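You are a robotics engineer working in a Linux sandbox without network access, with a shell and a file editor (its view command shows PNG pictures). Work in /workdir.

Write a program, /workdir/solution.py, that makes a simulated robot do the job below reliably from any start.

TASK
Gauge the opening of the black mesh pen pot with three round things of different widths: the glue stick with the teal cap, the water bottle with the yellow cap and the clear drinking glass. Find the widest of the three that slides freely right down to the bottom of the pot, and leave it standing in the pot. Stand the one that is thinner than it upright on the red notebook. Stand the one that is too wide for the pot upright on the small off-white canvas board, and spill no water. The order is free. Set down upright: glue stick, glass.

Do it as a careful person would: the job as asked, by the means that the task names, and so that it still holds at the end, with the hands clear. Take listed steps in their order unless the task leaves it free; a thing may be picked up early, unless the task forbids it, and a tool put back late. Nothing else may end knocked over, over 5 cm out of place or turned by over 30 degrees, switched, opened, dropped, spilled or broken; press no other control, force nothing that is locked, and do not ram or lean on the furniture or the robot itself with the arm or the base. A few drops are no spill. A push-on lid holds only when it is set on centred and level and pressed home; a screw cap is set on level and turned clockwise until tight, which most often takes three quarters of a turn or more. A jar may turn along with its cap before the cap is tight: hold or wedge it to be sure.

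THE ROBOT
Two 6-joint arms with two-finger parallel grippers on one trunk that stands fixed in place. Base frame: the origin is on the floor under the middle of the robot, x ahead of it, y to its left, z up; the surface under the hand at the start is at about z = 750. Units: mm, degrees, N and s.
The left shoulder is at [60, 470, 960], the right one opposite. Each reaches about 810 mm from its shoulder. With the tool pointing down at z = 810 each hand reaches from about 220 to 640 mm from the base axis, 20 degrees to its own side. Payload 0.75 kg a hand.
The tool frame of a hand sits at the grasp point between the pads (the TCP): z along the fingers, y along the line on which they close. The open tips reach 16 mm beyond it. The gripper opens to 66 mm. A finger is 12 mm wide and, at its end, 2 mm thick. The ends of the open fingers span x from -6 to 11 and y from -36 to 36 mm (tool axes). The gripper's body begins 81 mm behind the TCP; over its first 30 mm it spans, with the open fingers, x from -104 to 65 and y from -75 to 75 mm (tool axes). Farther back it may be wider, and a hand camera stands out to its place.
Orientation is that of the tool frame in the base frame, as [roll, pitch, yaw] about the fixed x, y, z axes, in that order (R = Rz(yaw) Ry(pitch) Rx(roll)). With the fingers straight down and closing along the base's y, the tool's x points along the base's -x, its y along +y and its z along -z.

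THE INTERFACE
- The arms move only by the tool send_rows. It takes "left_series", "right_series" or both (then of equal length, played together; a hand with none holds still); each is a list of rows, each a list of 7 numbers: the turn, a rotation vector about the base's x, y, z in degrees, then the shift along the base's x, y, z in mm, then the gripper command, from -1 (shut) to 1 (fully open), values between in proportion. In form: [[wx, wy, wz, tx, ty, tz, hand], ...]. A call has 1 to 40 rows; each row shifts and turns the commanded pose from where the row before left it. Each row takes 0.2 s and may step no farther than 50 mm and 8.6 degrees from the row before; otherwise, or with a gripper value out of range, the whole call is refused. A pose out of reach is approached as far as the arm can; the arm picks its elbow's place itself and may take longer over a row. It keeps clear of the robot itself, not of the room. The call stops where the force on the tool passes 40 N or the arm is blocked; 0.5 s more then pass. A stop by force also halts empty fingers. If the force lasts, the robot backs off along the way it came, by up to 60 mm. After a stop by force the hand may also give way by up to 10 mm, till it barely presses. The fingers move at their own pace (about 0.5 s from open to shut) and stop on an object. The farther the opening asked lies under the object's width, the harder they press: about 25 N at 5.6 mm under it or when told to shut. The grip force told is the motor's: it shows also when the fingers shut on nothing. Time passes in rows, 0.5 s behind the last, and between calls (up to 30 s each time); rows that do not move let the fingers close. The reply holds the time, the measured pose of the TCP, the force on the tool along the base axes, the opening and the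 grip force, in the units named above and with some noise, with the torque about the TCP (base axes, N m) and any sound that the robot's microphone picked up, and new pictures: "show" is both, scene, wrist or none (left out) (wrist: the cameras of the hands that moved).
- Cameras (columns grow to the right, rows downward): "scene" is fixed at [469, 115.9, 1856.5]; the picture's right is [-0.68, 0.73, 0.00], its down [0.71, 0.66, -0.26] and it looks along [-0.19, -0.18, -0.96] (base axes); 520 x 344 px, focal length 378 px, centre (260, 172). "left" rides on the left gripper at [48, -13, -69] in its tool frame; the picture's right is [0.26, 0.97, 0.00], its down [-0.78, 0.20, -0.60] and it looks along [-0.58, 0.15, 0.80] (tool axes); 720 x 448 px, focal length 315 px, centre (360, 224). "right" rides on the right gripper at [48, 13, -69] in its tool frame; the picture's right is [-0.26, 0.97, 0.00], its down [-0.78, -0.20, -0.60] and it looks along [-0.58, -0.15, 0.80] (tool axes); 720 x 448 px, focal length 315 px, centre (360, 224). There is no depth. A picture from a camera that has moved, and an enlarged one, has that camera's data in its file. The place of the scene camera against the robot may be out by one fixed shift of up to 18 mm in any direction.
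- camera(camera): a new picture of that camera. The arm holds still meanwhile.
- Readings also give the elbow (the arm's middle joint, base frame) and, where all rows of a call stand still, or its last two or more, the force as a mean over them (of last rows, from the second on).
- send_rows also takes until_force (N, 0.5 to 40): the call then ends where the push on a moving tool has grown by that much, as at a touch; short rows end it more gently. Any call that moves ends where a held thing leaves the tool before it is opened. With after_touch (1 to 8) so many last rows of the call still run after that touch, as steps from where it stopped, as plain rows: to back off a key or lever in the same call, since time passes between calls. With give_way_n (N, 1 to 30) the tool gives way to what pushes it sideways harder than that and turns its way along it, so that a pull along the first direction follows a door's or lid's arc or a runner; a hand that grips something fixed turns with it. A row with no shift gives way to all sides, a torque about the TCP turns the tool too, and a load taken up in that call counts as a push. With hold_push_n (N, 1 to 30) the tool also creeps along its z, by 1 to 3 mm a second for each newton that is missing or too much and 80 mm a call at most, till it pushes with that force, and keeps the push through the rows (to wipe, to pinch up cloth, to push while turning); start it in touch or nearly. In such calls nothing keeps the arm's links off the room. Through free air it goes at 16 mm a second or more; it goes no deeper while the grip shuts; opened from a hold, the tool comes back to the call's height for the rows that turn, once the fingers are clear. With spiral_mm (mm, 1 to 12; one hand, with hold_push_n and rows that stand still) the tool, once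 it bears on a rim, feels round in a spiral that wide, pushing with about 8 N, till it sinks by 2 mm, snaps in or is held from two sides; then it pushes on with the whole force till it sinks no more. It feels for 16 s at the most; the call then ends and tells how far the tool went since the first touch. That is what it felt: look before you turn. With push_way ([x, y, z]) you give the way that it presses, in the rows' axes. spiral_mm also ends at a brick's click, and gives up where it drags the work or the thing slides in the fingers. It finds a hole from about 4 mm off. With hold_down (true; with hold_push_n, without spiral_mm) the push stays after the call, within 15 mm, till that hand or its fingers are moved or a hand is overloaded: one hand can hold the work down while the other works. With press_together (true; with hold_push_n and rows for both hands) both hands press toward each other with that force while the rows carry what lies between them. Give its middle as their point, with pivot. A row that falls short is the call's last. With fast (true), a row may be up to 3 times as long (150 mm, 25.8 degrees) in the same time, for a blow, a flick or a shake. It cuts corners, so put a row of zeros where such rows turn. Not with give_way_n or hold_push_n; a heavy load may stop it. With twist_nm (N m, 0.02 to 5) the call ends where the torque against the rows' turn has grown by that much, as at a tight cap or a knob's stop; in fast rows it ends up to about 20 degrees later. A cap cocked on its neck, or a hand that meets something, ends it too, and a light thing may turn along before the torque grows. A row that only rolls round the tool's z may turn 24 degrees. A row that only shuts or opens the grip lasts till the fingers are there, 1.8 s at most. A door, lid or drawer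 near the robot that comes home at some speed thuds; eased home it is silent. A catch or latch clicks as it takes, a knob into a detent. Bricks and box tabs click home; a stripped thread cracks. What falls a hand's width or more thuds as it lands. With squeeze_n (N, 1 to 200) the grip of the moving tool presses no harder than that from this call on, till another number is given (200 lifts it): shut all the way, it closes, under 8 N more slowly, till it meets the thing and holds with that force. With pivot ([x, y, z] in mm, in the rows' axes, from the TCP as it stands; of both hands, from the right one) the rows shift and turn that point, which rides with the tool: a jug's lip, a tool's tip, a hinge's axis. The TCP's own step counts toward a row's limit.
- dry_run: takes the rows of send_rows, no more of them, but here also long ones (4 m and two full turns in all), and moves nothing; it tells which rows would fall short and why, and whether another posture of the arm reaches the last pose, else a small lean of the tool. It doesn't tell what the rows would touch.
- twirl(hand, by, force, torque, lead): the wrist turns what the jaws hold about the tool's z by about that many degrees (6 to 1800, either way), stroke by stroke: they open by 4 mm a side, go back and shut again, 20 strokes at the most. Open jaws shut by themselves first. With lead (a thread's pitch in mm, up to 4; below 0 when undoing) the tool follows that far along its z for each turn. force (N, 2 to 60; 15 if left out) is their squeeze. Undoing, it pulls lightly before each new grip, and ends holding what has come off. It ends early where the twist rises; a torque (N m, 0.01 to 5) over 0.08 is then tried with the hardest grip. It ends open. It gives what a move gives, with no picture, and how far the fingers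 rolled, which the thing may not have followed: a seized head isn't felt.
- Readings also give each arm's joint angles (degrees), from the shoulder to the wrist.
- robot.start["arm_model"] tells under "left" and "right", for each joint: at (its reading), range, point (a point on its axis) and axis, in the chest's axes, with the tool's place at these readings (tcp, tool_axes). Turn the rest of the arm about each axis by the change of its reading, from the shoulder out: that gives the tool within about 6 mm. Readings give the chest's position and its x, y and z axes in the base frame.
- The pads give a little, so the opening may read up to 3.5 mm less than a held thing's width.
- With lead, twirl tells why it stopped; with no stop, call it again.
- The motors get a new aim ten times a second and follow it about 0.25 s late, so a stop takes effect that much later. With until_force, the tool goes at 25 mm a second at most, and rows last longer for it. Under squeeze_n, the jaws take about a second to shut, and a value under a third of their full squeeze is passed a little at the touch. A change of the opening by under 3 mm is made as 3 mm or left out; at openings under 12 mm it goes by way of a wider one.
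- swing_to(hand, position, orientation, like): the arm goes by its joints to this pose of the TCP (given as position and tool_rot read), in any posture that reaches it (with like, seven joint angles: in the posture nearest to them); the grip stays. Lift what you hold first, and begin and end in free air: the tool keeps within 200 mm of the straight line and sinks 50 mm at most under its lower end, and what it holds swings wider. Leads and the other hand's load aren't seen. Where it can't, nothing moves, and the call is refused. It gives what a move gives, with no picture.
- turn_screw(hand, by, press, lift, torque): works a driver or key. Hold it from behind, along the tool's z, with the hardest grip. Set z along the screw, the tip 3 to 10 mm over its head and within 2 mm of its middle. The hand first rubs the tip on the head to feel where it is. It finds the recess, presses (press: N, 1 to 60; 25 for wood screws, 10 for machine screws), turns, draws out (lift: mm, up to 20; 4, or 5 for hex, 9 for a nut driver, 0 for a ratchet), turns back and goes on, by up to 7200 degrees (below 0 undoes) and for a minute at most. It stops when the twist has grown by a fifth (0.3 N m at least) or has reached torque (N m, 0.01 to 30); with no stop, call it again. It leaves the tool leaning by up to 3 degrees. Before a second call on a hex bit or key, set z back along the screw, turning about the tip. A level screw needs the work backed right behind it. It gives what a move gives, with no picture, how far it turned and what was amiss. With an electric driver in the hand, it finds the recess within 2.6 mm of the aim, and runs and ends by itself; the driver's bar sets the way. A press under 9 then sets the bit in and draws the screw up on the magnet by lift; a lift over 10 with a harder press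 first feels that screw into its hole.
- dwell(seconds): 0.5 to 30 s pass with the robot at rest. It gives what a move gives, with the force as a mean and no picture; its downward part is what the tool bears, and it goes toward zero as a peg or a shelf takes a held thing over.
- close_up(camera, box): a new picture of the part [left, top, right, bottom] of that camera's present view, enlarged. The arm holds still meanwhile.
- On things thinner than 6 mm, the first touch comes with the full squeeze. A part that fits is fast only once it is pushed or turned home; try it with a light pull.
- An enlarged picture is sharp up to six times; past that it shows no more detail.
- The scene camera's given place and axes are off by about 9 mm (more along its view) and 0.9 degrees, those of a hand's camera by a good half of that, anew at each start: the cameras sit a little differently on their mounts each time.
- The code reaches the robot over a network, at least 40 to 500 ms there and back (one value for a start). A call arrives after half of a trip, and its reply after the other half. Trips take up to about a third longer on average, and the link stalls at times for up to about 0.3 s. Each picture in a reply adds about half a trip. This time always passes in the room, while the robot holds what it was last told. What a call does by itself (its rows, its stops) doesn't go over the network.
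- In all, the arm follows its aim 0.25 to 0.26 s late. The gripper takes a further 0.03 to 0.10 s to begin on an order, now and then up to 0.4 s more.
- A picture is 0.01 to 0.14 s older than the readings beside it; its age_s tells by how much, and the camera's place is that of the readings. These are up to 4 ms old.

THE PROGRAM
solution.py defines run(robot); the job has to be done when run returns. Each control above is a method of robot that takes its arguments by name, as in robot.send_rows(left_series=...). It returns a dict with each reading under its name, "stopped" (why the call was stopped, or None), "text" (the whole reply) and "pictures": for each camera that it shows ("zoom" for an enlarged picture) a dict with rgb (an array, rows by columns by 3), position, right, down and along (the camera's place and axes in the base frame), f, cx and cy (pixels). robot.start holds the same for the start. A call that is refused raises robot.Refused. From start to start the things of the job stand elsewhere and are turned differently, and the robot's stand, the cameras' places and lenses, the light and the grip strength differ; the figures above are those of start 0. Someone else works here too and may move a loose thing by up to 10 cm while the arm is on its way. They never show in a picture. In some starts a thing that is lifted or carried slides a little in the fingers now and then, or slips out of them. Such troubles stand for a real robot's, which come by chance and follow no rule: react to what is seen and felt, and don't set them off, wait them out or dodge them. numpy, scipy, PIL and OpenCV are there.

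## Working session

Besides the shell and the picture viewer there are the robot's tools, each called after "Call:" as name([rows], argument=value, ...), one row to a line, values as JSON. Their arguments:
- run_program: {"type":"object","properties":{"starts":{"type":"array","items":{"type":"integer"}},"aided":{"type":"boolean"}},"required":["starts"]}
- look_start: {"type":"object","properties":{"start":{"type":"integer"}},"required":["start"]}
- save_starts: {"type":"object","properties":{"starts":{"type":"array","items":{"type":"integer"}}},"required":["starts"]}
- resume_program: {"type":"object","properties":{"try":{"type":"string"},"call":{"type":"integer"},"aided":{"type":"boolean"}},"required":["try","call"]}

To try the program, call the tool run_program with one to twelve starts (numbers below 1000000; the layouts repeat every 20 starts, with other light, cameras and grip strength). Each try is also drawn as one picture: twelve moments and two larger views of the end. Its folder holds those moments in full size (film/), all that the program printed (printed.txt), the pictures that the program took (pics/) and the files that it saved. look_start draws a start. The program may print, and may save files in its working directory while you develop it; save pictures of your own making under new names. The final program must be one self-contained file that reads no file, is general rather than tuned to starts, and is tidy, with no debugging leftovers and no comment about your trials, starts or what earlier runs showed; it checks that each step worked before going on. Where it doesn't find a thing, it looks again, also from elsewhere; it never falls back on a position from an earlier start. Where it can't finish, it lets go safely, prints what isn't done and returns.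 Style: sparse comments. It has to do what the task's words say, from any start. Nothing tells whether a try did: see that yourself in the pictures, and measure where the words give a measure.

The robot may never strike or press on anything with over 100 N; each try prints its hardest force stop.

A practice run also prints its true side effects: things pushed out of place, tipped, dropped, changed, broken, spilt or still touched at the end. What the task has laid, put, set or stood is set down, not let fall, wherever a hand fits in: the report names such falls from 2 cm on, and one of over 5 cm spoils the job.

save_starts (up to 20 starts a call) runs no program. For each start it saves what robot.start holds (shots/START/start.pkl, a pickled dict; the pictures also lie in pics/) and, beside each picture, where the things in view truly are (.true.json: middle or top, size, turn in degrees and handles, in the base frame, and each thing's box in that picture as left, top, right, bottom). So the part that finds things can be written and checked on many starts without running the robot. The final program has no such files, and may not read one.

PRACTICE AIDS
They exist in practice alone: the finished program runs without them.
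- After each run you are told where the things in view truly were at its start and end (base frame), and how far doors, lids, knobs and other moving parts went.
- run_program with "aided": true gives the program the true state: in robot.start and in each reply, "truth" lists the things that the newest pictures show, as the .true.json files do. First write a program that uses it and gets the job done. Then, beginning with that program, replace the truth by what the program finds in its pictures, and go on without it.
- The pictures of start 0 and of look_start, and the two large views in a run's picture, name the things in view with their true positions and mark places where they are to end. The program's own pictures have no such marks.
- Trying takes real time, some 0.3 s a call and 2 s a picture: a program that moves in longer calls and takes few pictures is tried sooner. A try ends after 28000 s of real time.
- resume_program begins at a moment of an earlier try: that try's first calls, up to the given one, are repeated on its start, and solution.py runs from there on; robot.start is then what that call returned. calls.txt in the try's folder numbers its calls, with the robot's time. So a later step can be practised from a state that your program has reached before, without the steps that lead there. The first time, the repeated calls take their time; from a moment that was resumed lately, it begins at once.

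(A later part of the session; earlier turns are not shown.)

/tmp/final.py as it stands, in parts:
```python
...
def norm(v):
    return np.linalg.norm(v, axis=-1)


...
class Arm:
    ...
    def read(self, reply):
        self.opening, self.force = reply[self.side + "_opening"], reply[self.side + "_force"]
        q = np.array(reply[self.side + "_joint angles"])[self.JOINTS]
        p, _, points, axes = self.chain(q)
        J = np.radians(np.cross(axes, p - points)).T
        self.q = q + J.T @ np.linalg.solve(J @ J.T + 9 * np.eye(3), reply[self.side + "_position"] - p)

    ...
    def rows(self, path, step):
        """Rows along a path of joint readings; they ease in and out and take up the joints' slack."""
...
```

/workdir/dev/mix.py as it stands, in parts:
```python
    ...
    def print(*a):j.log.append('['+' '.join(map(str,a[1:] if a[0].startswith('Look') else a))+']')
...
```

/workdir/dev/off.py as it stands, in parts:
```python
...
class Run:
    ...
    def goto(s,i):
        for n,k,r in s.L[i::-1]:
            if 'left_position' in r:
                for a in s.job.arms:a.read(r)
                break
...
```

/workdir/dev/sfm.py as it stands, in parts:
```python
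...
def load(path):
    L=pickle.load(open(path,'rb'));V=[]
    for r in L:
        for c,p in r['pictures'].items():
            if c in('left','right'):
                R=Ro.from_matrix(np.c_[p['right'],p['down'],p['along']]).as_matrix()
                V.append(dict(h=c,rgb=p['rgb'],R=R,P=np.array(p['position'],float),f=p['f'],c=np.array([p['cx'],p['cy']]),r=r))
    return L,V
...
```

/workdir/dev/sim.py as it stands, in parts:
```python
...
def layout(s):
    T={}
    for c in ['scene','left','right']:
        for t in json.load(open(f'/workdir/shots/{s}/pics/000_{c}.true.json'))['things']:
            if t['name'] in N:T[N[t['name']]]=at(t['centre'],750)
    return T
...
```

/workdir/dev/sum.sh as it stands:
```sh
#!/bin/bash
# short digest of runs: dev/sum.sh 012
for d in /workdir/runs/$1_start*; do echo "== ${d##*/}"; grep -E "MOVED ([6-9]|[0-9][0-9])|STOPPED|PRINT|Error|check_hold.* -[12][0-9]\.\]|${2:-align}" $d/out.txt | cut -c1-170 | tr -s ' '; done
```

Call:
run_program(starts=[126,127,128,129,130,131,132,133], aided=true)

```text
start 126: the program ran to its end; ended at 674 s after 320 calls; force stops 0; side effects: none; picture: runs/028_start126/film.png
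truly, at the start (base frame, mm): glue stick middle [314.0, 208.0, 798.0], turned -47.0 degrees; notebook middle [318.0, 358.0, 756.0], turned -82.0 degrees; water bottle middle [354.0, -47.0, 856.0], turned -104.0 degrees; pen pot middle [415.0, 109.0, 799.0], turned -25.0 degrees; brush water glass middle [253.0, -44.0, 796.0], turned 162.0 degrees; small canvas board middle [391.0, -251.0, 751.0], turned -120.0 degrees; lid middle [354.0, -47.0, 960.0], turned -104.0 degrees; clear ruler middle [565.0, -21.0, 764.0], turned 92.0 degrees; short yellow pencil middle [576.0, -1.0, 768.0], turned 71.0 degrees; white eraser middle [530.0, -255.0, 756.0], turned -65.0 degrees; drawing of the hut middle [605.0, 0.0, 763.0], its own corners [[710.0, -149.0, 763.0], [710.0, 148.0, 763.0], [500.0, 148.0, 763.0], [500.0, -149.0, 763.0]], 100% lying open; green writing pad middle [610.0, -2.0, 761.0], turned 93.0 degrees
truly, at the end (base frame, mm): glue stick middle [321.0, 354.0, 811.0], turned -25.0 degrees; notebook middle [318.0, 358.0, 756.0], turned -82.0 degrees; water bottle middle [416.0, 108.0, 860.0], turned -88.0 degrees; pen pot middle [415.0, 109.0, 799.0], turned -25.0 degrees; brush water glass middle [388.0, -253.0, 799.0], turned 130.0 degrees; small canvas board middle [391.0, -251.0, 751.0], turned -120.0 degrees; lid middle [416.0, 108.0, 964.0], turned -88.0 degrees; art brush middle [515.0, 400.0, 755.0], turned -91.0 degrees; green soft lead pencil middle [495.0, -400.0, 754.0], turned 86.0 degrees; art brush middle [555.0, 400.0, 755.0], turned -88.0 degrees; white eraser middle [530.0, -255.0, 756.0], turned -65.0 degrees; even-sided set square middle [633.0, -436.0, 751.0], turned -86.0 degrees; protractor middle [636.0, -303.0, 751.0], turned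 -98.0 degrees; watercolour box middle [655.0, 385.0, 757.0], turned -90.0 degrees; long set square middle [549.0, -566.0, 751.0], turned -86.0 degrees; watercolour box lid middle [730.0, 385.0, 813.0], turned to 115.0 degrees (shut 0.0, open 115.0)
truly, parts that move: watercolour box lid turns from 0 (shut) to 115 (open) degrees: 115 at the start, 115 to 115 on the way, 115 at the end; lamp switch slides from 0 (shut) to 3 (open) mm: -0 at the start, -0 to -0 on the way, -0 at the end; lamp shade turns from -50 (shut) to 50 (open) degrees: -0 at the start, -0 to -0 on the way, -0 at the end; lamp arm turns from -25 (shut) to 45 (open) degrees: -0 at the start, -0 to -0 on the way, -0 at the end
Looking again: the notebook is out of sight

start 127: the program ran to its end; ended at 478 s after 251 calls; force stops 0; side effects: none; picture: runs/028_start127/film.png
truly, at the start (base frame, mm): glue stick middle [533.0, 98.0, 798.0], turned -70.0 degrees; notebook middle [379.0, 387.0, 756.0], turned 100.0 degrees; water bottle middle [494.0, -101.0, 856.0], turned 13.0 degrees; pen pot middle [415.0, -2.0, 799.0], turned -99.0 degrees; brush water glass middle [445.0, -217.0, 796.0], turned 11.0 degrees; small canvas board middle [386.0, -408.0, 751.0], turned -157.0 degrees; lid middle [494.0, -101.0, 960.0], turned 12.0 degrees; clear ruler middle [615.0, -121.0, 764.0], turned 92.0 degrees; art brush middle [565.0, 300.0, 755.0], turned -91.0 degrees; short yellow pencil middle [626.0, -101.0, 768.0], turned 71.0 degrees; art brush middle [605.0, 300.0, 755.0], turned -88.0 degrees; drawing of the hut middle [655.0, -100.0, 763.0], its own corners [[760.0, -248.0, 763.0], [760.0, 49.0, 763.0], [550.0, 48.0, 763.0], [550.0, -249.0, 763.0]], 100%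 lying open; green writing pad middle [660.0, -102.0, 761.0], turned 93.0 degrees; white eraser middle [580.0, -355.0, 756.0], turned -65.0 degrees; lamp shade middle [684.0, -58.0, 1272.0], turned to -0.0 degrees (shut -50.0, open 50.0); blue lap board middle [668.0, -101.0, 755.0], turned 91.0 degrees
truly, at the end (base frame, mm): glue stick middle [374.0, 387.0, 811.0], turned -46.0 degrees; notebook middle [379.0, 387.0, 756.0], turned 100.0 degrees; water bottle middle [414.0, -3.0, 860.0], turned 28.0 degrees; pen pot middle [416.0, -1.0, 799.0], turned -99.0 degrees; brush water glass middle [383.0, -408.0, 799.0], turned -13.0 degrees; small canvas board middle [386.0, -408.0, 751.0], turned -157.0 degrees; lid middle [414.0, -3.0, 964.0], turned 28.0 degrees; art brush middle [565.0, 300.0, 755.0], turned -91.0 degrees; white eraser middle [580.0, -355.0, 756.0], turned -65.0 degrees; art brush middle [605.0, 300.0, 755.0], turned -88.0 degrees; green soft lead pencil middle [545.0, -500.0, 754.0], turned 86.0 degrees; lamp shade middle [684.0, -58.0, 1272.0], turned to -0.0 degrees (shut -50.0, open 50.0)
truly, parts that move: lamp shade turns from -50 (shut) to 50 (open) degrees: -0 at the start, -0 to -0 on the way, -0 at the end; lamp arm turns from -25 (shut) to 45 (open) degrees: -0 at the start, -0 to -0 on the way, -0 at the end; watercolour box lid turns from 0 (shut) to 115 (open) degrees: 115 at the start, 115 to 115 on the way, 115 at the end

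start 128: the program ran to its end; ended at 533 s after 260 calls; force stops 0; side effects: none; picture: runs/028_start128/film.png
truly, at the start (base frame, mm): glue stick middle [370.0, 64.0, 798.0], turned -143.0 degrees; notebook middle [348.0, 368.0, 756.0], turned -110.0 degrees; water bottle middle [309.0, -26.0, 856.0], turned 0.0 degrees; pen pot middle [415.0, 185.0, 799.0], turned 3.0 degrees; brush water glass middle [292.0, -124.0, 796.0], turned -117.0 degrees; small canvas board middle [373.0, -422.0, 751.0], turned 52.0 degrees; lid middle [309.0, -26.0, 960.0], turned 0.0 degrees; art brush middle [565.0, 350.0, 755.0], turned -91.0 degrees; art brush middle [605.0, 350.0, 755.0], turned -88.0 degrees; clear ruler middle [615.0, -71.0, 764.0], turned 92.0 degrees; lamp shade middle [684.0, -8.0, 1272.0], turned to -0.0 degrees (shut -50.0, open 50.0)
truly, at the end (base frame, mm): glue stick middle [347.0, 362.0, 811.0], turned -111.0 degrees; notebook middle [348.0, 368.0, 756.0], turned -110.0 degrees; water bottle middle [414.0, 182.0, 860.0], turned 28.0 degrees; pen pot middle [416.0, 182.0, 799.0], turned 3.0 degrees; brush water glass middle [378.0, -420.0, 799.0], turned -170.0 degrees; small canvas board middle [373.0, -422.0, 751.0], turned 52.0 degrees; lid middle [414.0, 182.0, 964.0], turned 28.0 degrees; art brush middle [565.0, 350.0, 755.0], turned -91.0 degrees; white eraser middle [580.0, -305.0, 756.0], turned -65.0 degrees; green soft lead pencil middle [545.0, -450.0, 754.0], turned 86.0 degrees; art brush middle [605.0, 350.0, 755.0], turned -88.0 degrees
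truly, parts that move: lamp shade turns from -50 (shut) to 50 (open) degrees: -0 at the start, -0 to -0 on the way, -0 at the end; watercolour box lid turns from 0 (shut) to 115 (open) degrees: 115 at the start, 115 to 115 on the way, 115 at the end; lamp switch slides from 0 (shut) to 3 (open) mm: -0 at the start, -0 to -0 on the way, -0 at the end; lamp arm turns from -25 (shut) to 45 (open) degrees: -0 at the start, -0 to -0 on the way, -0 at the end; shavings drawer slides from 0 (shut) to 50 (open) mm: 0 at the start, 0 to 0 on the way, 0 at the end

start 129: the program ran to its end; ended at 474 s after 249 calls; force stops 0; side effects: none; picture: runs/028_start129/film.png
truly, at the start (base frame, mm): glue stick middle [499.0, 117.0, 798.0], turned -86.0 degrees; notebook middle [374.0, 341.0, 756.0], turned -160.0 degrees; water bottle middle [379.0, 4.0, 856.0], turned 118.0 degrees; pen pot middle [411.0, 120.0, 799.0], turned 40.0 degrees; brush water glass middle [316.0, -211.0, 796.0], turned 29.0 degrees; small canvas board middle [346.0, -417.0, 751.0], turned 103.0 degrees; lid middle [379.0, 4.0, 960.0], turned 118.0 degrees; clear ruler middle [615.0, -71.0, 764.0], turned 92.0 degrees; short yellow pencil middle [626.0, -51.0, 768.0], turned 71.0 degrees; white eraser middle [580.0, -305.0, 756.0], turned -65.0 degrees; drawing of the hut middle [655.0, -50.0, 763.0], its own corners [[760.0, -199.0, 763.0], [760.0, 98.0, 763.0], [550.0, 98.0, 763.0], [550.0, -199.0, 763.0]], 100% lying open; green writing pad middle [660.0, -52.0, 761.0], turned 93.0 degrees; lamp shade middle [684.0, -8.0, 1272.0], turned to -0.0 degrees (shut -50.0, open 50.0); blue lap board middle [668.0, -51.0, 755.0], turned 91.0 degrees
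truly, at the end (base frame, mm): glue stick middle [371.0, 339.0, 811.0], turned -69.0 degrees; notebook middle [374.0, 341.0, 756.0], turned -160.0 degrees; water bottle middle [413.0, 116.0, 860.0], turned 121.0 degrees; pen pot middle [411.0, 119.0, 799.0], turned 40.0 degrees; brush water glass middle [348.0, -416.0, 799.0], turned -9.0 degrees; small canvas board middle [346.0, -417.0, 751.0], turned 103.0 degrees; lid middle [413.0, 116.0, 964.0], turned 121.0 degrees; art brush middle [565.0, 350.0, 755.0], turned -91.0 degrees; white eraser middle [580.0, -305.0, 756.0], turned -65.0 degrees; green soft lead pencil middle [545.0, -450.0, 754.0], turned 86.0 degrees; art brush middle [605.0, 350.0, 755.0], turned -88.0 degrees
truly, parts that move: lamp shade turns from -50 (shut) to 50 (open) degrees: -0 at the start, -0 to -0 on the way, -0 at the end; watercolour box lid turns from 0 (shut) to 115 (open) degrees: 115 at the start, 115 to 115 on the way, 115 at the end; lamp arm turns from -25 (shut) to 45 (open) degrees: -0 at the start, -0 to -0 on the way, -0 at the end; shavings drawer slides from 0 (shut) to 50 (open) mm: 0 at the start, 0 to 0 on the way, 0 at the end

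start 130: the program ran to its end; ended at 589 s after 271 calls; force stops 0; side effects: none; picture: runs/028_start130/film.png
truly, at the start (base frame, mm): glue stick middle [442.0, 101.0, 798.0], turned -86.0 degrees; notebook middle [364.0, 286.0, 756.0], turned -133.0 degrees; water bottle middle [409.0, -251.0, 856.0], turned -50.0 degrees; pen pot middle [342.0, -30.0, 799.0], turned -162.0 degrees; brush water glass middle [294.0, -228.0, 796.0], turned 154.0 degrees; small canvas board middle [321.0, -422.0, 751.0], turned 158.0 degrees; lid middle [409.0, -251.0, 960.0], turned -50.0 degrees; white eraser middle [580.0, -355.0, 756.0], turned -65.0 degrees; green soft lead pencil middle [545.0, -500.0, 754.0], turned 86.0 degrees; short yellow pencil middle [626.0, -101.0, 768.0], turned 71.0 degrees; clear ruler middle [615.0, -121.0, 764.0], turned 92.0 degrees; protractor middle [686.0, -403.0, 751.0], turned -98.0 degrees; lamp shade middle [684.0, -58.0, 1272.0], turned to -0.0 degrees (shut -50.0, open 50.0); art brush middle [565.0, 300.0, 755.0], turned -91.0 degrees; drawing of the hut middle [655.0, -100.0, 763.0], its own corners [[760.0, -248.0, 763.0], [760.0, 49.0, 763.0], [550.0, 48.0, 763.0], [550.0, -249.0, 763.0]], 100% lying open; green writing pad middle [660.0, -102.0, 761.0], turned 93.0 degrees
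truly, at the end (base frame, mm): glue stick middle [366.0, 281.0, 811.0], turned -75.0 degrees; notebook middle [364.0, 286.0, 756.0], turned -133.0 degrees; water bottle middle [341.0, -31.0, 860.0], turned -22.0 degrees; pen pot middle [342.0, -30.0, 799.0], turned -162.0 degrees; brush water glass middle [322.0, -425.0, 799.0], turned 112.0 degrees; small canvas board middle [321.0, -422.0, 751.0], turned 158.0 degrees; lid middle [341.0, -31.0, 964.0], turned -22.0 degrees; art brush middle [565.0, 300.0, 755.0], turned -91.0 degrees; white eraser middle [580.0, -355.0, 756.0], turned -65.0 degrees; art brush middle [605.0, 300.0, 755.0], turned -88.0 degrees; green soft lead pencil middle [545.0, -500.0, 754.0], turned 86.0 degrees; lamp shade middle [684.0, -58.0, 1272.0], turned to -0.0 degrees (shut -50.0, open 50.0)
truly, parts that move: lamp shade turns from -50 (shut) to 50 (open) degrees: -0 at the start, -0 to -0 on the way, -0 at the end; lamp arm turns from -25 (shut) to 45 (open) degrees: -0 at the start, -0 to -0 on the way, -0 at the end; watercolour box lid turns from 0 (shut) to 115 (open) degrees: 115 at the start, 115 to 115 on the way, 115 at the end; right table drawer slides from 0 (shut) to 320 (open) mm: 0 at the start, 0 to 0 on the way, 0 at the end

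start 131: the program ran to its end; ended at 595 s after 265 calls; force stops 0; side effects: none; picture: runs/028_start131/film.png
truly, at the start (base frame, mm): glue stick middle [536.0, 173.0, 798.0], turned -60.0 degrees; notebook middle [438.0, 439.0, 756.0], turned -90.0 degrees; water bottle middle [368.0, 20.0, 856.0], turned -60.0 degrees; pen pot middle [409.0, 176.0, 799.0], turned -99.0 degrees; brush water glass middle [367.0, -258.0, 796.0], turned 107.0 degrees; small canvas board middle [401.0, -390.0, 751.0], turned -167.0 degrees; lid middle [368.0, 20.0, 960.0], turned -60.0 degrees
truly, at the end (base frame, mm): glue stick middle [434.0, 433.0, 811.0], turned -32.0 degrees; notebook middle [438.0, 439.0, 756.0], turned -90.0 degrees; water bottle middle [408.0, 177.0, 860.0], turned -46.0 degrees; pen pot middle [409.0, 176.0, 799.0], turned -99.0 degrees; brush water glass middle [401.0, -390.0, 799.0], turned 86.0 degrees; small canvas board middle [401.0, -390.0, 751.0], turned -167.0 degrees; lid middle [408.0, 177.0, 964.0], turned -46.0 degrees; green soft lead pencil middle [595.0, -400.0, 754.0], turned 86.0 degrees; art brush middle [615.0, 400.0, 755.0], turned -91.0 degrees; white eraser middle [630.0, -255.0, 756.0], turned -65.0 degrees; art brush middle [655.0, 400.0, 755.0], turned -88.0 degrees
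truly, parts that move: lamp shade turns from -50 (shut) to 50 (open) degrees: -0 at the start, -0 to -0 on the way, -0 at the end; watercolour box lid turns from 0 (shut) to 115 (open) degrees: 115 at the start, 115 to 115 on the way, 115 at the end; lamp arm turns from -25 (shut) to 45 (open) degrees: -0 at the start, -0 to -0 on the way, -0 at the end; lamp switch slides from 0 (shut) to 3 (open) mm: -0 at the start, -0 to -0 on the way, -0 at the end

start 132: the program ran to its end; ended at 594 s after 258 calls; force stops 0; side effects: none; picture: runs/028_start132/film.png
truly, at the start (base frame, mm): glue stick middle [337.0, 85.0, 798.0], turned -58.0 degrees; notebook middle [407.0, 369.0, 756.0], turned 20.0 degrees; water bottle middle [475.0, -235.0, 856.0], turned -136.0 degrees; pen pot middle [423.0, -5.0, 799.0], turned -29.0 degrees; brush water glass middle [328.0, -229.0, 796.0], turned 40.0 degrees; small canvas board middle [396.0, -378.0, 751.0], turned -131.0 degrees; lid middle [475.0, -235.0, 960.0], turned -136.0 degrees; art brush middle [565.0, 300.0, 755.0], turned -91.0 degrees; white eraser middle [580.0, -355.0, 756.0], turned -65.0 degrees; clear ruler middle [615.0, -121.0, 764.0], turned 92.0 degrees; short yellow pencil middle [626.0, -101.0, 768.0], turned 71.0 degrees; art brush middle [605.0, 300.0, 755.0], turned -88.0 degrees; drawing of the hut middle [655.0, -100.0, 763.0], its own corners [[760.0, -248.0, 763.0], [760.0, 49.0, 763.0], [550.0, 48.0, 763.0], [550.0, -249.0, 763.0]], 100% lying open; green writing pad middle [660.0, -102.0, 761.0], turned 93.0 degrees
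truly, at the end (base frame, mm): glue stick middle [412.0, 370.0, 811.0], turned -19.0 degrees; notebook middle [407.0, 369.0, 756.0], turned 20.0 degrees; water bottle middle [423.0, -5.0, 860.0], turned -113.0 degrees; pen pot middle [423.0, -5.0, 799.0], turned -29.0 degrees; brush water glass middle [397.0, -381.0, 799.0], turned 5.0 degrees; small canvas board middle [396.0, -378.0, 751.0], turned -131.0 degrees; lid middle [423.0, -5.0, 964.0], turned -113.0 degrees; art brush middle [565.0, 300.0, 755.0], turned -91.0 degrees; white eraser middle [580.0, -355.0, 756.0], turned -65.0 degrees; art brush middle [605.0, 300.0, 755.0], turned -88.0 degrees; green soft lead pencil middle [545.0, -500.0, 754.0], turned 86.0 degrees; left table drawer middle [465.0, 330.0, 647.0], slid to 0.0 (shut 0.0, open 320.0)
truly, parts that move: left table drawer slides from 0 (shut) to 320 (open) mm: 0 at the start, 0 to 0 on the way, 0 at the end; watercolour box lid turns from 0 (shut) to 115 (open) degrees: 115 at the start, 115 to 115 on the way, 115 at the end; right table drawer slides from 0 (shut) to 320 (open) mm: 0 at the start, 0 to 0 on the way, 0 at the end; lamp shade turns from -50 (shut) to 50 (open) degrees: -0 at the start, -0 to -0 on the way, -0 at the end

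start 133: the program ran to its end; ended at 864 s after 388 calls; force stops 6, the hardest at 40 N; side effects: none; picture: runs/028_start133/film.png
truly, at the start (base frame, mm): glue stick middle [377.0, 129.0, 798.0], turned -98.0 degrees; notebook middle [365.0, 348.0, 756.0], turned 67.0 degrees; water bottle middle [427.0, -131.0, 856.0], turned -20.0 degrees; pen pot middle [475.0, 61.0, 799.0], turned -18.0 degrees; brush water glass middle [326.0, -80.0, 796.0], turned -76.0 degrees; small canvas board middle [431.0, -445.0, 751.0], turned -161.0 degrees; lid middle [427.0, -131.0, 960.0], turned -20.0 degrees; clear ruler middle [615.0, -71.0, 764.0], turned 92.0 degrees; short yellow pencil middle [626.0, -51.0, 768.0], turned 71.0 degrees; white eraser middle [580.0, -305.0, 756.0], turned -65.0 degrees; drawing of the hut middle [655.0, -50.0, 763.0], its own corners [[760.0, -198.0, 763.0], [760.0, 99.0, 763.0], [550.0, 98.0, 763.0], [550.0, -199.0, 763.0]], 100% lying open; green writing pad middle [660.0, -52.0, 761.0], turned 93.0 degrees; lamp shade middle [684.0, -8.0, 1272.0], turned to -0.0 degrees (shut -50.0, open 50.0); blue lap board middle [668.0, -51.0, 755.0], turned 91.0 degrees
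truly, at the end (base frame, mm): glue stick middle [370.0, 350.0, 811.0], turned -72.0 degrees; notebook middle [365.0, 348.0, 756.0], turned 67.0 degrees; water bottle middle [476.0, 63.0, 860.0], turned -9.0 degrees; pen pot middle [475.0, 62.0, 799.0], turned -18.0 degrees; brush water glass middle [434.0, -445.0, 799.0], turned -124.0 degrees; small canvas board middle [431.0, -445.0, 751.0], turned -161.0 degrees; lid middle [476.0, 63.0, 964.0], turned -9.0 degrees; art brush middle [565.0, 350.0, 755.0], turned -91.0 degrees; white eraser middle [580.0, -305.0, 756.0], turned -65.0 degrees; green soft lead pencil middle [545.0, -450.0, 754.0], turned 86.0 degrees; art brush middle [605.0, 350.0, 755.0], turned -88.0 degrees
truly, parts that move: lamp shade turns from -50 (shut) to 50 (open) degrees: -0 at the start, -0 to -0 on the way, -0 at the end; watercolour box lid turns from 0 (shut) to 115 (open) degrees: 115 at the start, 115 to 115 on the way, 115 at the end; lamp switch slides from 0 (shut) to 3 (open) mm: -0 at the start, -0 to -0 on the way, -0 at the end; lamp arm turns from -25 (shut) to 45 (open) degrees: -0 at the start, -0 to -0 on the way, -0 at the end
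Looking again: something is in the way
Looking again: something is in the way
```

```bash
cd /workdir; dev/sum.sh 028 "True o|relocate|TROUBLE" | grep -v "check_hold.*False"; grep -m1 -B14 -A22 "STOPPED" runs/028_start133/out.txt | cut -c1-190 | tr -s ' '; grep -m1 -B8 -A12 "relocate TROUBLE" runs/028_start126/out.txt | cut -c1-190 | tr -s ' '; cat /tmp/mix1.txt
```

```text
== 028_start126
 324 c145 relocate TROUBLE the notebook is out of sight
 324 c145 carry TROUBLE the notebook is out of sight
 324 c145 deliver TROUBLE the notebook is out of sight
 324 c145 PRINT Looking again: the notebook is out of sight
== 028_start127
== 028_start128
 127 c48 check_hold left -> True o 25.0 foot [366.9 76.2 868.5] slid 8
== 028_start129
== 028_start130
 308 c128 relocate left (glass) -> False 
 359 c157 relocate left (glass) -> False 
== 028_start131
 179 c77 relocate left (glass) -> False 
== 028_start132
== 028_start133
 426 c198 STOPPED stopped in row 8 (left hand): the force on the tool passed its limit at 40 N (the readings are from after the stop); the commanded pose is now the mea
 429 c199 STOPPED stopped in row 16 (left hand): the force on the tool passed its limit at 40 N (the readings are from after the stop); the commanded pose is now the me
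 433 c200 STOPPED stopped in row 16 (left hand): the force on the tool passed its limit at 40 N (the readings are from after the stop); the commanded pose is now the me
 433 c200 carry TROUBLE something is in the way
 433 c200 deliver TROUBLE something is in the way
 433 c200 PRINT Looking again: something is in the way
 575 c261 STOPPED stopped in row 1 (left hand): the force on the tool passed its limit at 40 N (the readings are from after the stop); the commanded pose is now the mea
 579 c262 STOPPED stopped in row 16 (left hand): the force on the tool passed its limit at 40 N (the readings are from after the stop); the commanded pose is now the me
 583 c263 STOPPED stopped in row 17 (left hand): the force on the tool passed its limit at 40 N (the readings are from after the stop); the commanded pose is now the me
 583 c263 carry TROUBLE something is in the way
 583 c263 deliver TROUBLE something is in the way
 583 c263 PRINT Looking again: something is in the way
 311 c149 release left -> 
 311 c149 deliver plan(glue stick 35 left cost 0.0) -> 
 380 c181 locate -> stick [368. 352.6 763.5] ottle [ 423.4 -130.3 750.9] glass [ 431.1 -446.9 750. ] n pot [470.9 62. 750. ] ebook [367. 352. 750.] board [ 427. -444. 750.]
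 TRUE stick [371 350 763 1] book [365 348 750 0] bottle [ 427 -131 750 0] pot [475 61 750 0] glass [ 435 -444 753 1] board [ 431 -445 750 0]
 380 c181 choose (water bottle) 0 -> plan(water bottle 32 left cost 0.0) 
 394 c183 flip left -> 
 404 c188 disturbed left water bottle -> () tick 0.00 lass 0.00 pot 0.00 book 0.00 oard 0.07
 404 c188 confirm left water bottle -> [ 423.4 -132.3 750.9] [ 0. -2. 2.]0.31
 408 c191 disturbed left water bottle -> () tick 0.00 lass 0.00 pot 0.00 book 0.00 oard 0.09
 408 c191 confirm left water bottle -> [ 422.4 -131.3 750.9] [-1. 1. 2.]0.32
 413 c193 settle -> err [ 0.2 -1.6 -0.8] 0.2 calls 1
 418 c195 pick water bottle left grasp -> 
 423 c196 ~ bottle [ 426 -128 750 3] 
 423 c197 check_hold left -> False o 25.3 foot [ 415.5 -118.1 753.6] slid -2
 426 c198 STOPPED stopped in row 8 (left hand): the force on the tool passed its limit at 40 N (the readings are from after the stop); the commanded pose is now the measured one
 429 c199 ~ bottle [ 425 -128 751 6] 
 429 c199 STOPPED stopped in row 16 (left hand): the force on the tool passed its limit at 40 N (the readings are from after the stop); the commanded pose is now the measured one
 433 c200 STOPPED stopped in row 16 (left hand): the force on the tool passed its limit at 40 N (the readings are from after the stop); the commanded pose is now the measured one
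 433 c200 carry TROUBLE something is in the way
 433 c200 deliver TROUBLE something is in the way
 433 c200 PRINT Looking again: something is in the way
 435 c201 ~ bottle [ 424 -126 748 8] 
 438 c202 ~ bottle [ 423 -149 762 1] 
 438 c202 carry left [ 400. -120. 765.] -> True 
 440 c203 ~ bottle [ 421 -150 754 1] 
 441 c204 ~ bottle [ 421 -147 750 1] 
 450 c209 lower left [ 400. -120. 750.] -> 4.1 
 456 c211 release left -> 
 456 c211 put_down left -> 
 476 c216 flip left -> 
 534 c245 locate -> stick [368.3 352.6 763.1] ottle [ 417.9 -146. 750.6] glass [ 431. -446.9 750. ] n pot [471. 62.9 750. ] ebook [367. 352. 750.] board [ 427. -444. 750.]
 TRUE stick [371 350 763 1] book [365 348 750 0] bottle [ 421 -147 750 1] pot [475 61 750 0] glass [ 435 -444 753 1] board [ 431 -445 750 0]
 534 c245 choose (water bottle) 1 -> plan(water bottle 32 left cost 0.0) 
 547 c247 flip left -> 
 558 c252 disturbed left water bottle -> () tick 0.00 lass 0.00 pot 0.02 book 0.00 oard 0.01
 558 c252 confirm left water bottle -> [ 417.9 -148. 750.6] [ 0. -2. 3.]0.30
 561 c255 disturbed left water bottle -> () tick 0.00 lass 0.00 pot 0.00 book 0.00 oard 0.01
 293 c128 check_hold left -> False o 23.7 foot [313. 305.6 786.9] slid 1
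 293 c129 disturbed left glue stick -> () ttle 0.08 lass 0.00 pot 0.07 book 0.15 oard 0.02
 297 c130 ~ stick [322 354 783 1] 
 297 c131 check_hold left -> False o 23.7 foot [315. 356.5 784.8] slid -1
 297 c132 disturbed left glue stick -> (notebook) ttle 0.14 lass 0.00 pot 0.12 book 0.24 oard 0.03
 324 c143 ~ stick [322 355 785 1] 
 324 c145 locate -> stick [306.5 211.7 751.2] ottle [408.9 111.1 753.8] glass [246.9 -42.8 750. ] n pot [411.9 110.1 750. ] ebook None board [ 387. -248. 750.]
 TRUE stick [322 355 785 1] book [318 358 750 0] bottle [416 109 754 1] pot [415 109 750 0] glass [253 -44 750 0] board [ 391 -251 750 0]
 324 c145 relocate TROUBLE the notebook is out of sight
 324 c145 carry TROUBLE the notebook is out of sight
 324 c145 deliver TROUBLE the notebook is out of sight
 324 c145 PRINT Looking again: the notebook is out of sight
 328 c146 ~ stick [316 286 781 1] 
 332 c147 ~ stick [307 218 781 1] 
 332 c147 carry left [300. 220. 784.] -> True 
 334 c148 ~ stick [304 218 770 0] 
 336 c149 ~ stick [306 218 763 1] 
 338 c150 ~ stick [306 216 758 1] 
 339 c151 ~ stick [306 218 754 1] 
 341 c152 ~ stick [306 216 750 1] 
 343 c153 ~ stick [308 215 750 0] 
{('notebook', 'stick'): 150, ('notebook', 'pot'): 194, ('bottle', 'stick'): 108, ('bottle', 'notebook'): 337, ('bottle', 'pot'): 111, ('bottle', 'glass'): 96, ('pot', 'stick'): 88, ('glass', 'stick'): 102, ('glass', 'notebook'): 389, ('glass', 'pot'): 135, ('board', 'stick'): 387, ('board', 'notebook'): 591, ('board', 'bottle'): 163, ('board', 'pot'): 331, ('board', 'glass'): 136}
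{'stick': (array([314.,  31.]), array([568., 208.])), 'notebook': (array([318., 262.]), array([484., 451.])), 'bottle': (array([ 309., -251.]), array([551.,  20.])), 'pot': (array([329., -69.]), array([512., 185.])), 'glass': (array([ 253., -279.]), array([511., -44.])), 'board': (array([ 309., -470.]), array([ 475., -251.]))}
5 glass/r28 [there is no free way] glass/r27 stick/l33 ottle/r31 glass/r25 least 24 carry/stand/glass hi 34 188s
   stick[524 180] notebook[403 311] bottle[ 313 -149] pot[401 -66] glass[256 -34] board[ 420 -423]
29 stick/l35 glass/r21 [there is no free way] glass/r20 [Not done: glass, water bottle] least 25 travel/pick/glass hi 34 127s
   stick[353  56] notebook[316 358] bottle[ 420 -202] pot[503 184] glass[519 -66] board[ 383 -407]
```

```bash
cd /workdir; cat > dev/t30.py <<'EOF'
exec(open('/workdir/dev/off.py').read())
r=Run('runs/'+sys.argv[1]);side=sys.argv[4];arm=r.job.arms[side=='right']
for i in range(int(sys.argv[2]),int(sys.argv[3])):
    n,k,x=r.L[i]
    if 'left_position' not in x or n=='camera':continue
    r.goto(i);rows=np.array(k.get(side+'_series',[[0]*7]))
    print(i,len(rows),'cmd',rows[:,3:6].sum(0),'p',np.array(x[side+'_position']),'F',np.array(x[side+'_force']),'T',np.array(x[side+'_torque']),'q',arm.q,'el',np.array(x[side+'_elbow']).astype(int),x.get('sound',''))
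EOF
python dev/t30.py 028_start133 189 212 left | tr -s ' '; grep -E "choose|align" runs/028_start133/out.txt | cut -c1-150
```

```text
189 8 cmd [ 16.5 -25.1 -23.4] p [420.2 -80.4 955.7] F [-9.2 16.8 4. ] T [-0.3 -0.3 -0.1] q [ 57.6 39.2 92.9 4.1 -42.8 -4.7] el [ 185 271 1155] 
192 11 cmd [ 20.7 -39.1 -9.6] p [ 439.7 -119.8 943.6] F [-12.3 17.9 4.9] T [-0.4 -0.1 0.1] q [ 57.7 47.2 79.3 2.6 -37. -3.2] el [ 199 249 1119] 
193 4 cmd [ 2.7 0.4 27.6] p [ 441.9 -121.1 945.9] F [-2.1 2.8 -7.4] T [-0.3 -0.3 0. ] q [ 57.7 47.2 78.5 3.2 -36. -4. ] el [ 199 249 1119] 
194 6 cmd [0. 0. 0.] p [ 443.3 -120.8 947.5] F [ 1.3 -5.1 -0.7] T [-0.4 -0.1 0.1] q [ 57.6 47.1 78.4 3.7 -35.7 -4.3] el [ 199 249 1121] 
196 14 cmd [-1.8 0.5 61.8] p [ 443.4 -123.2 949.3] F [ 13.7 -21.8 -28.2] T [ 0.1 -0.1 -0.1] q [ 57.6 45.4 77.5 3.9 -28.2 -4.6] el [ 197 254 1128] 
198 25 cmd [ -3.9 3.2 121.6] p [ 443.7 -124.2 948.9] F [ 1.4 -2.5 -1.1] T [-0.2 -0.2 0.1] q [ 57.7 45.3 77. 4. -26.6 -4.7] el [ 195 254 1129] 
199 25 cmd [ -3.4 3.1 137.8] p [ 443.8 -127.5 951.3] F [ 2.6 -7.1 0.2] T [0.1 0.2 0. ] q [ 57.7 44.8 75.6 3.6 -22.2 -4.3] el [ 196 255 1131] 
200 25 cmd [ -3.3 6.4 135.3] p [ 443.8 -128.6 953.5] F [ 3.6 -6.8 -0.1] T [-0.1 -0.1 -0. ] q [ 57.6 44.5 75. 3.2 -20.5 -4.1] el [ 195 257 1131] 
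201 4 cmd [-0.2 0.1 17.3] p [ 443.2 -127.9 949.4] F [ 4.2 -5.2 -8.4] T [-0.4 -0.3 0. ] q [ 57.6 44.5 75.1 3. -19.4 -3.9] el [ 195 257 1131] 
202 7 cmd [-10. -13. 13.6] p [ 434.6 -138.9 961.5] F [-7.2 12.6 -7.2] T [-0.3 -0.1 0. ] q [ 58.8 44.4 73.5 4.4 -19.2 -4.9] el [ 191 253 1132] 
203 5 cmd [ -1.1 -0.8 -29.8] p [ 432. -140.8 954. ] F [-2.4 3.1 2.5] T [0.4 0.3 0. ] q [ 58.8 45.2 73.5 1.8 -19.8 -3.1] el [ 191 252 1129] 
204 5 cmd [ 0.2 4.7 -12.1] p [ 433.2 -137.9 949. ] F [0.8 1.2 3.8] T [ 0.4 0.2 -0.1] q [ 58.8 45.3 74.2 4.1 -20.2 -4.5] el [ 191 252 1129] 
205 5 cmd [ 1.9 -4.2 4. ] p [ 433.1 -140.3 949.5] F [-8.3 10.9 2.8] T [0.4 0.3 0. ] q [ 58.8 45.8 73.7 2.6 -21. -3.8] el [ 193 251 1126] 
206 5 cmd [ -0.9 4.3 -13. ] p [ 435.3 -138.1 948.5] F [ 2.6 -3.4 3.6] T [-0.3 -0.3 -0.1] q [ 58.6 45.8 74. 3. -21.6 -4.1] el [ 194 251 1126] 
207 5 cmd [ 0.1 -3.8 3.9] p [ 435.5 -138.7 948.5] F [-5.7 12.8 5. ] T [-0.1 -0.1 -0. ] q [ 58.7 45.8 73.6 4.1 -20.8 -4.8] el [ 193 251 1126] 
208 5 cmd [ -3.8 2.3 -11.9] p [ 434.9 -138.6 947.9] F [ 6.6 -5.3 6.9] T [-0.3 -0.1 -0. ] q [ 58.7 45.9 73.9 3.3 -21.4 -3.7] el [ 193 251 1126] 
209 1 cmd [ 0. 0. 14.] p [ 434.4 -137.8 947.9] F [ 3. -1. 0.7] T [-0.6 -0.4 0. ] q [ 58.7 45.4 73.9 3.8 -19.7 -4.2] el [ 193 252 1127] 
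210 6 cmd [0. 0. 0.] p [ 434.3 -137.7 947.9] F [ 1.7 -3. 0.2] T [0.2 0.2 0. ] q [ 58.7 45.4 73.9 3.8 -19.6 -4.2] el [ 193 252 1127] 
211 16 cmd [-36.2 62.2 47.7] p [395.7 -78.4 975.5] F [ 12. -17.6 -6.3] T [ 0.4 0.2 -0.1] q [ 58.9 30.7 95.5 2.6 -26.3 -3.6] el [ 165 295 1187] 
  58 c28  choose (glue stick glass water bottle) 0 -> plan(glass 28 right cost 0.0) 
 247 c113 choose (glue stick water bottle) 0 -> plan(glue stick 35 left cost 0.0) 
 380 c181 choose (water bottle) 0 -> plan(water bottle 32 left cost 0.0) 
 534 c245 choose (water bottle) 1 -> plan(water bottle 32 left cost 0.0) 
 681 c307 choose (water bottle) 2 -> plan(water bottle 32 right cost 0.0) 
 746 c334  align right -> True [6.6 6. ] true [7. 7.]
```

View /workdir/runs/028_start133/film.png

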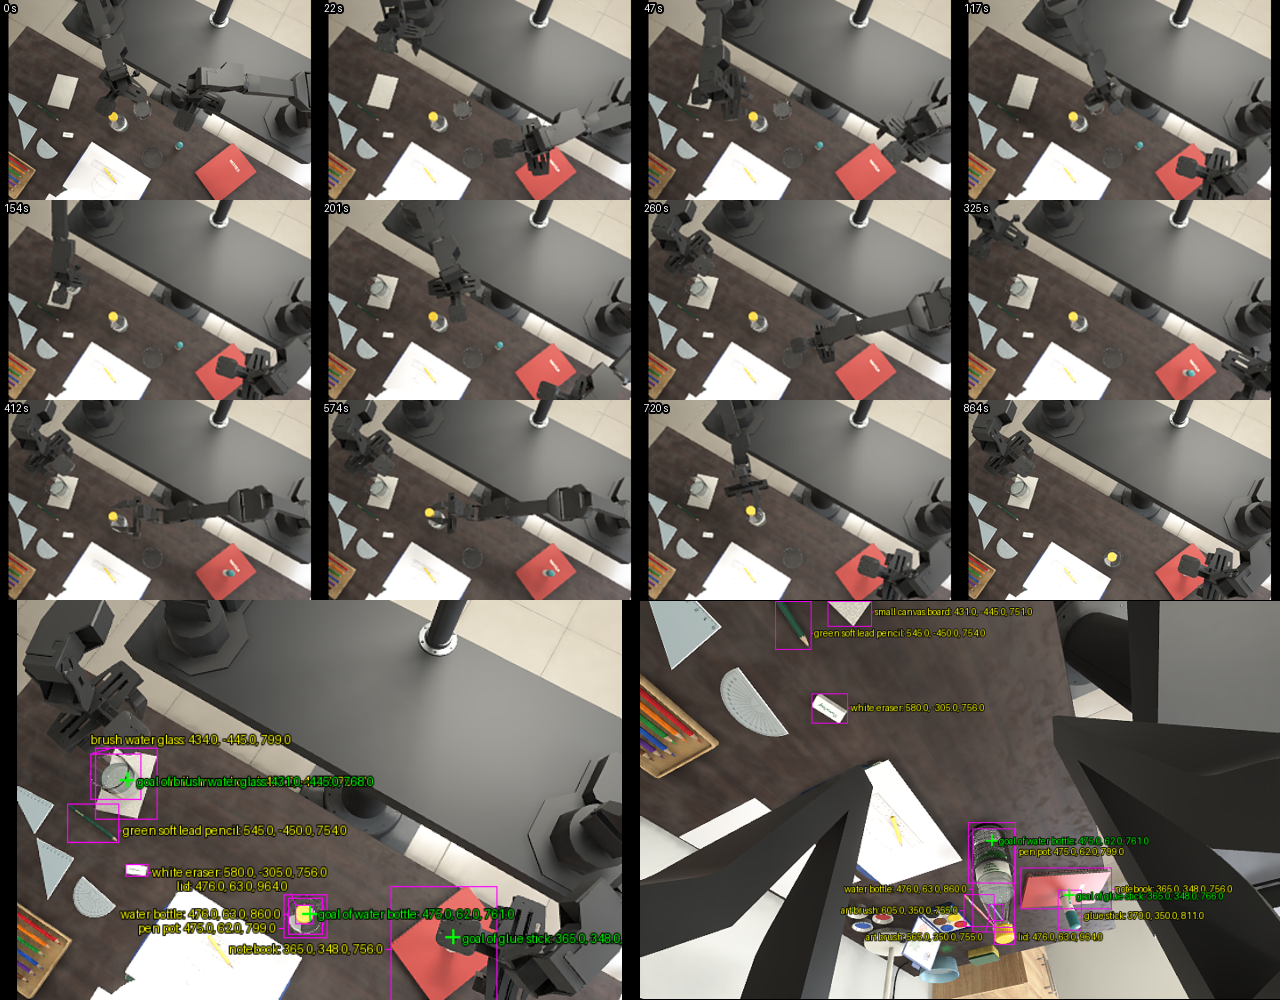

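```bash
cd /workdir; cat > dev/t31.py <<'EOF'
import pickle,glob,sys,numpy as np
out=[]
for path in sorted(sum([glob.glob('runs/%s_start*'%x) for x in sys.argv[1:]],[])):
    try:L=pickle.load(open(path+'/log.pkl','rb'));ev=pickle.load(open(path+'/map.pkl','rb'))['ev']
    except Exception:continue
    for k,(name,n,a) in enumerate(ev):
        if name=='pick':
            side='right' if 'right' in a else 'left';S=np.array([60,470*(1 if side=='left' else -1)])
            m=[x[1] for x in ev[k:] if x[0]=='release'];m=m[0] if m else len(L)
            up=[(np.hypot(*(np.array(x[side+'_position'])[:2]-S)),x[side+'_force'][2],np.array(kk[side+'_series'])[:,5].sum()) for nn,kk,x in L[n+1:m] if nn=='send_rows' and side+'_series' in kk]
            out.append((a.split()[1 if 'glass' not in a else 0].strip('('),up[0][0],up[0][1],max(u[0] for u in up),min(u[1] for u in up),path[5:],side))
pickle.dump(out,open('/tmp/reach.pkl','wb'))
for nm in('bottle','glass','stick'):
    o=sorted([x for x in out if x[0]==nm],key=lambda x:-x[3]);print(nm,len(o))
    for x in o[:22 if nm=='bottle' else 4]+o[-3:]:print('  first %.0f F %.0f  max %.0f minF %.0f %s %s'%x[1:])
EOF
python dev/t31.py 016 017 021 025 026 027 028
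```

```text
bottle 48
  first 718 F -29  max 721 minF -29 028_start133 left
  first 706 F -28  max 715 minF -28 028_start133 left
  first 573 F -17  max 686 minF -17 028_start129 right
  first 500 F -18  max 685 minF -18 021_start113 right
  first 573 F -15  max 685 minF -16 021_start109 right
  first 489 F -18  max 681 minF -18 028_start133 right
  first 674 F -14  max 677 minF -15 017_start102 left
  first 540 F -18  max 676 minF -18 027_start123 right
  first 568 F -18  max 673 minF -18 027_start122 right
  first 564 F -17  max 671 minF -17 016_start102 right
  first 657 F -16  max 660 minF -16 026_start117 left
  first 578 F -17  max 659 minF -17 027_start215 right
  first 580 F -17  max 659 minF -17 025_start215 right
  first 578 F -17  max 658 minF -17 026_start255 right
  first 579 F -16  max 658 minF -16 026_start215 right
  first 579 F -16  max 657 minF -17 016_start15 right
  first 533 F -16  max 656 minF -16 027_start124 right
  first 577 F -18  max 655 minF -18 026_start115 right
  first 578 F -17  max 653 minF -17 025_start235 right
  first 591 F -16  max 646 minF -16 016_start101 left
  first 557 F -17  max 646 minF -17 025_start114 right
  first 593 F -16  max 642 minF -16 017_start101 left
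  first 516 F -17  max 542 minF -17 017_start107 right
  first 409 F -21  max 521 minF -21 028_start130 right
  first 407 F -21  max 520 minF -21 021_start110 right
glass 49
  first 517 F -13  max 517 minF -13 025_start114 right
  first 510 F -14  max 510 minF -14 027_start121 right
  first 507 F -14  max 509 minF -15 017_start101 right
  first 508 F -14  max 508 minF -14 016_start101 right
  first 343 F -15  max 343 minF -15 021_start110 right
  first 325 F -15  max 325 minF -15 028_start132 right
  first 322 F -15  max 322 minF -15 021_start112 right
stick 54
  first 640 F -8  max 640 minF -8 026_start116 left
  first 603 F -8  max 603 minF -9 017_start107 left
  first 602 F -10  max 602 minF -10 028_start127 left
  first 602 F -9  max 602 minF -9 025_start240 left
  first 369 F -10  max 369 minF -10 028_start126 left
  first 366 F -9  max 366 minF -9 016_start106 left
  first 356 F -9  max 356 minF -9 028_start126 left
```

```bash
cd /workdir; cat /tmp/mix1.txt | tail -n +3; cat > dev/t32.py <<'EOF'
__name__='x';exec(open('/workdir/dev/sim.py').read())
import re
rows=[]
for n in range(20):
    T=layout(n);E=None
    for c in ['scene','left','right']:
        for t in json.load(open(f'/workdir/shots/{n}/pics/000_{c}.true.json'))['things']:
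            if t['name']=='white eraser':E=np.array(t['centre'][:2])-(630,-255)
    E=np.round(E/50)*50;L,R=np.array([60,470,750]),np.array([60,-470,750])
    rows.append((E,{k:v[:2]-E for k,v in T.items()}))
    print(n,E,' '.join('%s%s'%(k[:3],(T[k][:2]-E).astype(int)) for k in sorted(T)),'reach L %.0f R %.0f'%tuple(max(norm(T[k]-S) for k in('bottle','pot')) for S in(L,R)))
for k in sorted(T):
    A=np.array([r[1][k] for r in rows]);B=np.array([r[1][k]+r[0] for r in rows]);print(k,'desk',A.min(0),A.max(0),A.std(0),'base',B.std(0))
pickle.dump(rows,open('/tmp/rows.pkl','wb'))
EOF
python dev/t32.py | tr -s ' '
```

```text
5 glass/r28 [there is no free way] glass/r27 stick/l33 ottle/r31 glass/r25 least 24 carry/stand/glass hi 34 188s
   stick[524 180] notebook[403 311] bottle[ 313 -149] pot[401 -66] glass[256 -34] board[ 420 -423]
29 stick/l35 glass/r21 [there is no free way] glass/r20 [Not done: glass, water bottle] least 25 travel/pick/glass hi 34 127s
   stick[353  56] notebook[316 358] bottle[ 420 -202] pot[503 184] glass[519 -66] board[ 383 -407]
75 stick/l33 glass/r34 ottle/r27 least 14 carry/stand/glass hi 89 19s
   stick[421  56] notebook[493 441] bottle[ 364 -234] pot[488 -30] glass[289 -87] board[ 443 -374]
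81 glass/r35 ottle/l32 [nothing that is left can be found and reached] [Not done: glue stick] least 26 travel/pick/glass hi 26 7s
   stick[568  53] notebook[330 316] bottle[331 -39] pot[509 130] glass[ 503 -252] board[ 352 -419]Traceback (most recent call last):
  File "/workdir/dev/t32.py", line 9, in <module>
    E=np.round(E/50)*50;L,R=np.array([60,470,750]),np.array([60,-470,750])
               ~^~~
TypeError: unsupported operand type(s) for /: 'NoneType' and 'int'
```

```bash
cd /workdir; python - <<'EOF'
s=open('dev/t32.py').read()
s=s.replace("    E=np.round","""    if E is None:
        for p in glob.glob('runs/0[12]*_start*'):
            if int(p.split('start')[1])%20==n and os.path.exists(p+'/log.pkl') and E is None:
                for _,_,x in pickle.load(open(p+'/log.pkl','rb'))[:30]:
                    for t in x.get('truth',[]):
                        if t['name']=='white eraser':E=np.array(t['centre'][:2])-(630,-255)
    E=np.round""")
open('dev/t32.py','w').write(s)
EOF
python dev/t32.py | tr -s ' '
```

```text
0 [ 0. -100.] boa[ 380 -370] bot[ 551 -113] gla[ 424 -157] not[434 362] pot[412 31] sti[527 186] reach L 841 R 554
1 [ 0. -50.] boa[ 463 -339] bot[388 36] gla[ 511 -191] not[462 408] pot[512 74] sti[402 191] reach L 635 R 670
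2 [-50. 0.] boa[ 417 -397] bot[508 -67] gla[ 493 -162] not[371 336] pot[467 100] sti[497 200] reach L 668 R 673
3 [ 0. -50.] boa[ 366 -329] bot[409 -13] gla[ 448 -144] not[428 424] pot[456 122] sti[409 199] reach L 637 R 671
4 [-50. 0.] boa[ 405 -354] bot[403 -39] gla[ 467 -158] not[465 431] pot[534 11] sti[476 145] reach L 625 R 641
5 [ 0. -100.] boa[ 475 -234] bot[506 -65] gla[393 -33] not[411 409] pot[484 97] sti[480 215] reach L 776 R 631
6 [-100. 0.] boa[ 491 -251] bot[454 -47] gla[353 -44] not[418 358] pot[515 109] sti[414 208] reach L 595 R 679
7 [ -50. -100.] boa[ 436 -308] bot[544 -1] gla[ 495 -117] not[429 487] pot[465 98] sti[583 198] reach L 717 R 587
8 [-50. -50.] boa[ 423 -372] bot[359 24] gla[342 -74] not[398 418] pot[465 235] sti[420 114] reach L 555 R 745
9 [-50. -50.] boa[ 396 -367] bot[429 54] gla[ 366 -161] not[424 391] pot[461 170] sti[549 167] reach L 565 R 687
10 [ -50. -100.] boa[ 371 -322] bot[ 459 -151] gla[ 344 -128] not[414 386] pot[392 70] sti[492 201] reach L 801 R 523
11 [0. 0.] boa[ 401 -390] bot[368 20] gla[ 367 -258] not[438 439] pot[409 176] sti[536 173] reach L 545 R 734
12 [ -50. -100.] boa[ 446 -278] bot[ 525 -135] gla[ 378 -129] not[457 469] pot[473 95] sti[387 185] reach L 818 R 590
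13 [-50. -50.] boa[ 481 -395] bot[477 -81] gla[376 -30] not[415 398] pot[525 111] sti[427 179] reach L 704 R 674
14 [ 0. -50.] boa[ 467 -389] bot[ 515 -106] gla[428 -52] not[484 333] pot[471 77] sti[350 135] reach L 774 R 645
15 [0. 0.] boa[ 459 -337] bot[425 -25] gla[ 377 -164] not[441 451] pot[371 106] sti[529 125] reach L 615 R 655
16 [ 0. -100.] boa[ 396 -330] bot[422 10] gla[ 425 -179] not[402 371] pot[413 155] sti[568 178] reach L 667 R 633
17 [-50. -50.] boa[ 460 -299] bot[504 -2] gla[367 -20] not[406 383] pot[517 162] sti[383 81] reach L 654 R 710
18 [-100. 0.] boa[ 496 -344] bot[440 -35] gla[ 517 -149] not[461 439] pot[429 76] sti[472 171] reach L 577 R 609
19 [ -50. -100.] boa[ 359 -219] bot[441 -14] gla[ 512 -146] not[420 369] pot[470 133] sti[403 219] reach L 671 R 619
board desk [ 359. -397.] [ 496. -219.] [42.6 51.7] base [45.4 50.7]
bottle desk [ 359. -151.] [551. 54.] [56.2 56.3] base [62.8 77.3]
glass desk [ 342. -258.] [517. -20.] [59.7 61.5] base [67.3 67.5]
notebook desk [371. 333.] [484. 487.] [26.5 41.2] base [44.3 57.8]
pot desk [371. 11.] [534. 235.] [44.9 50.4] base [45.8 64.9]
stick desk [350. 81.] [583. 219.] [67. 35.4] base [78.3 44.1]
```

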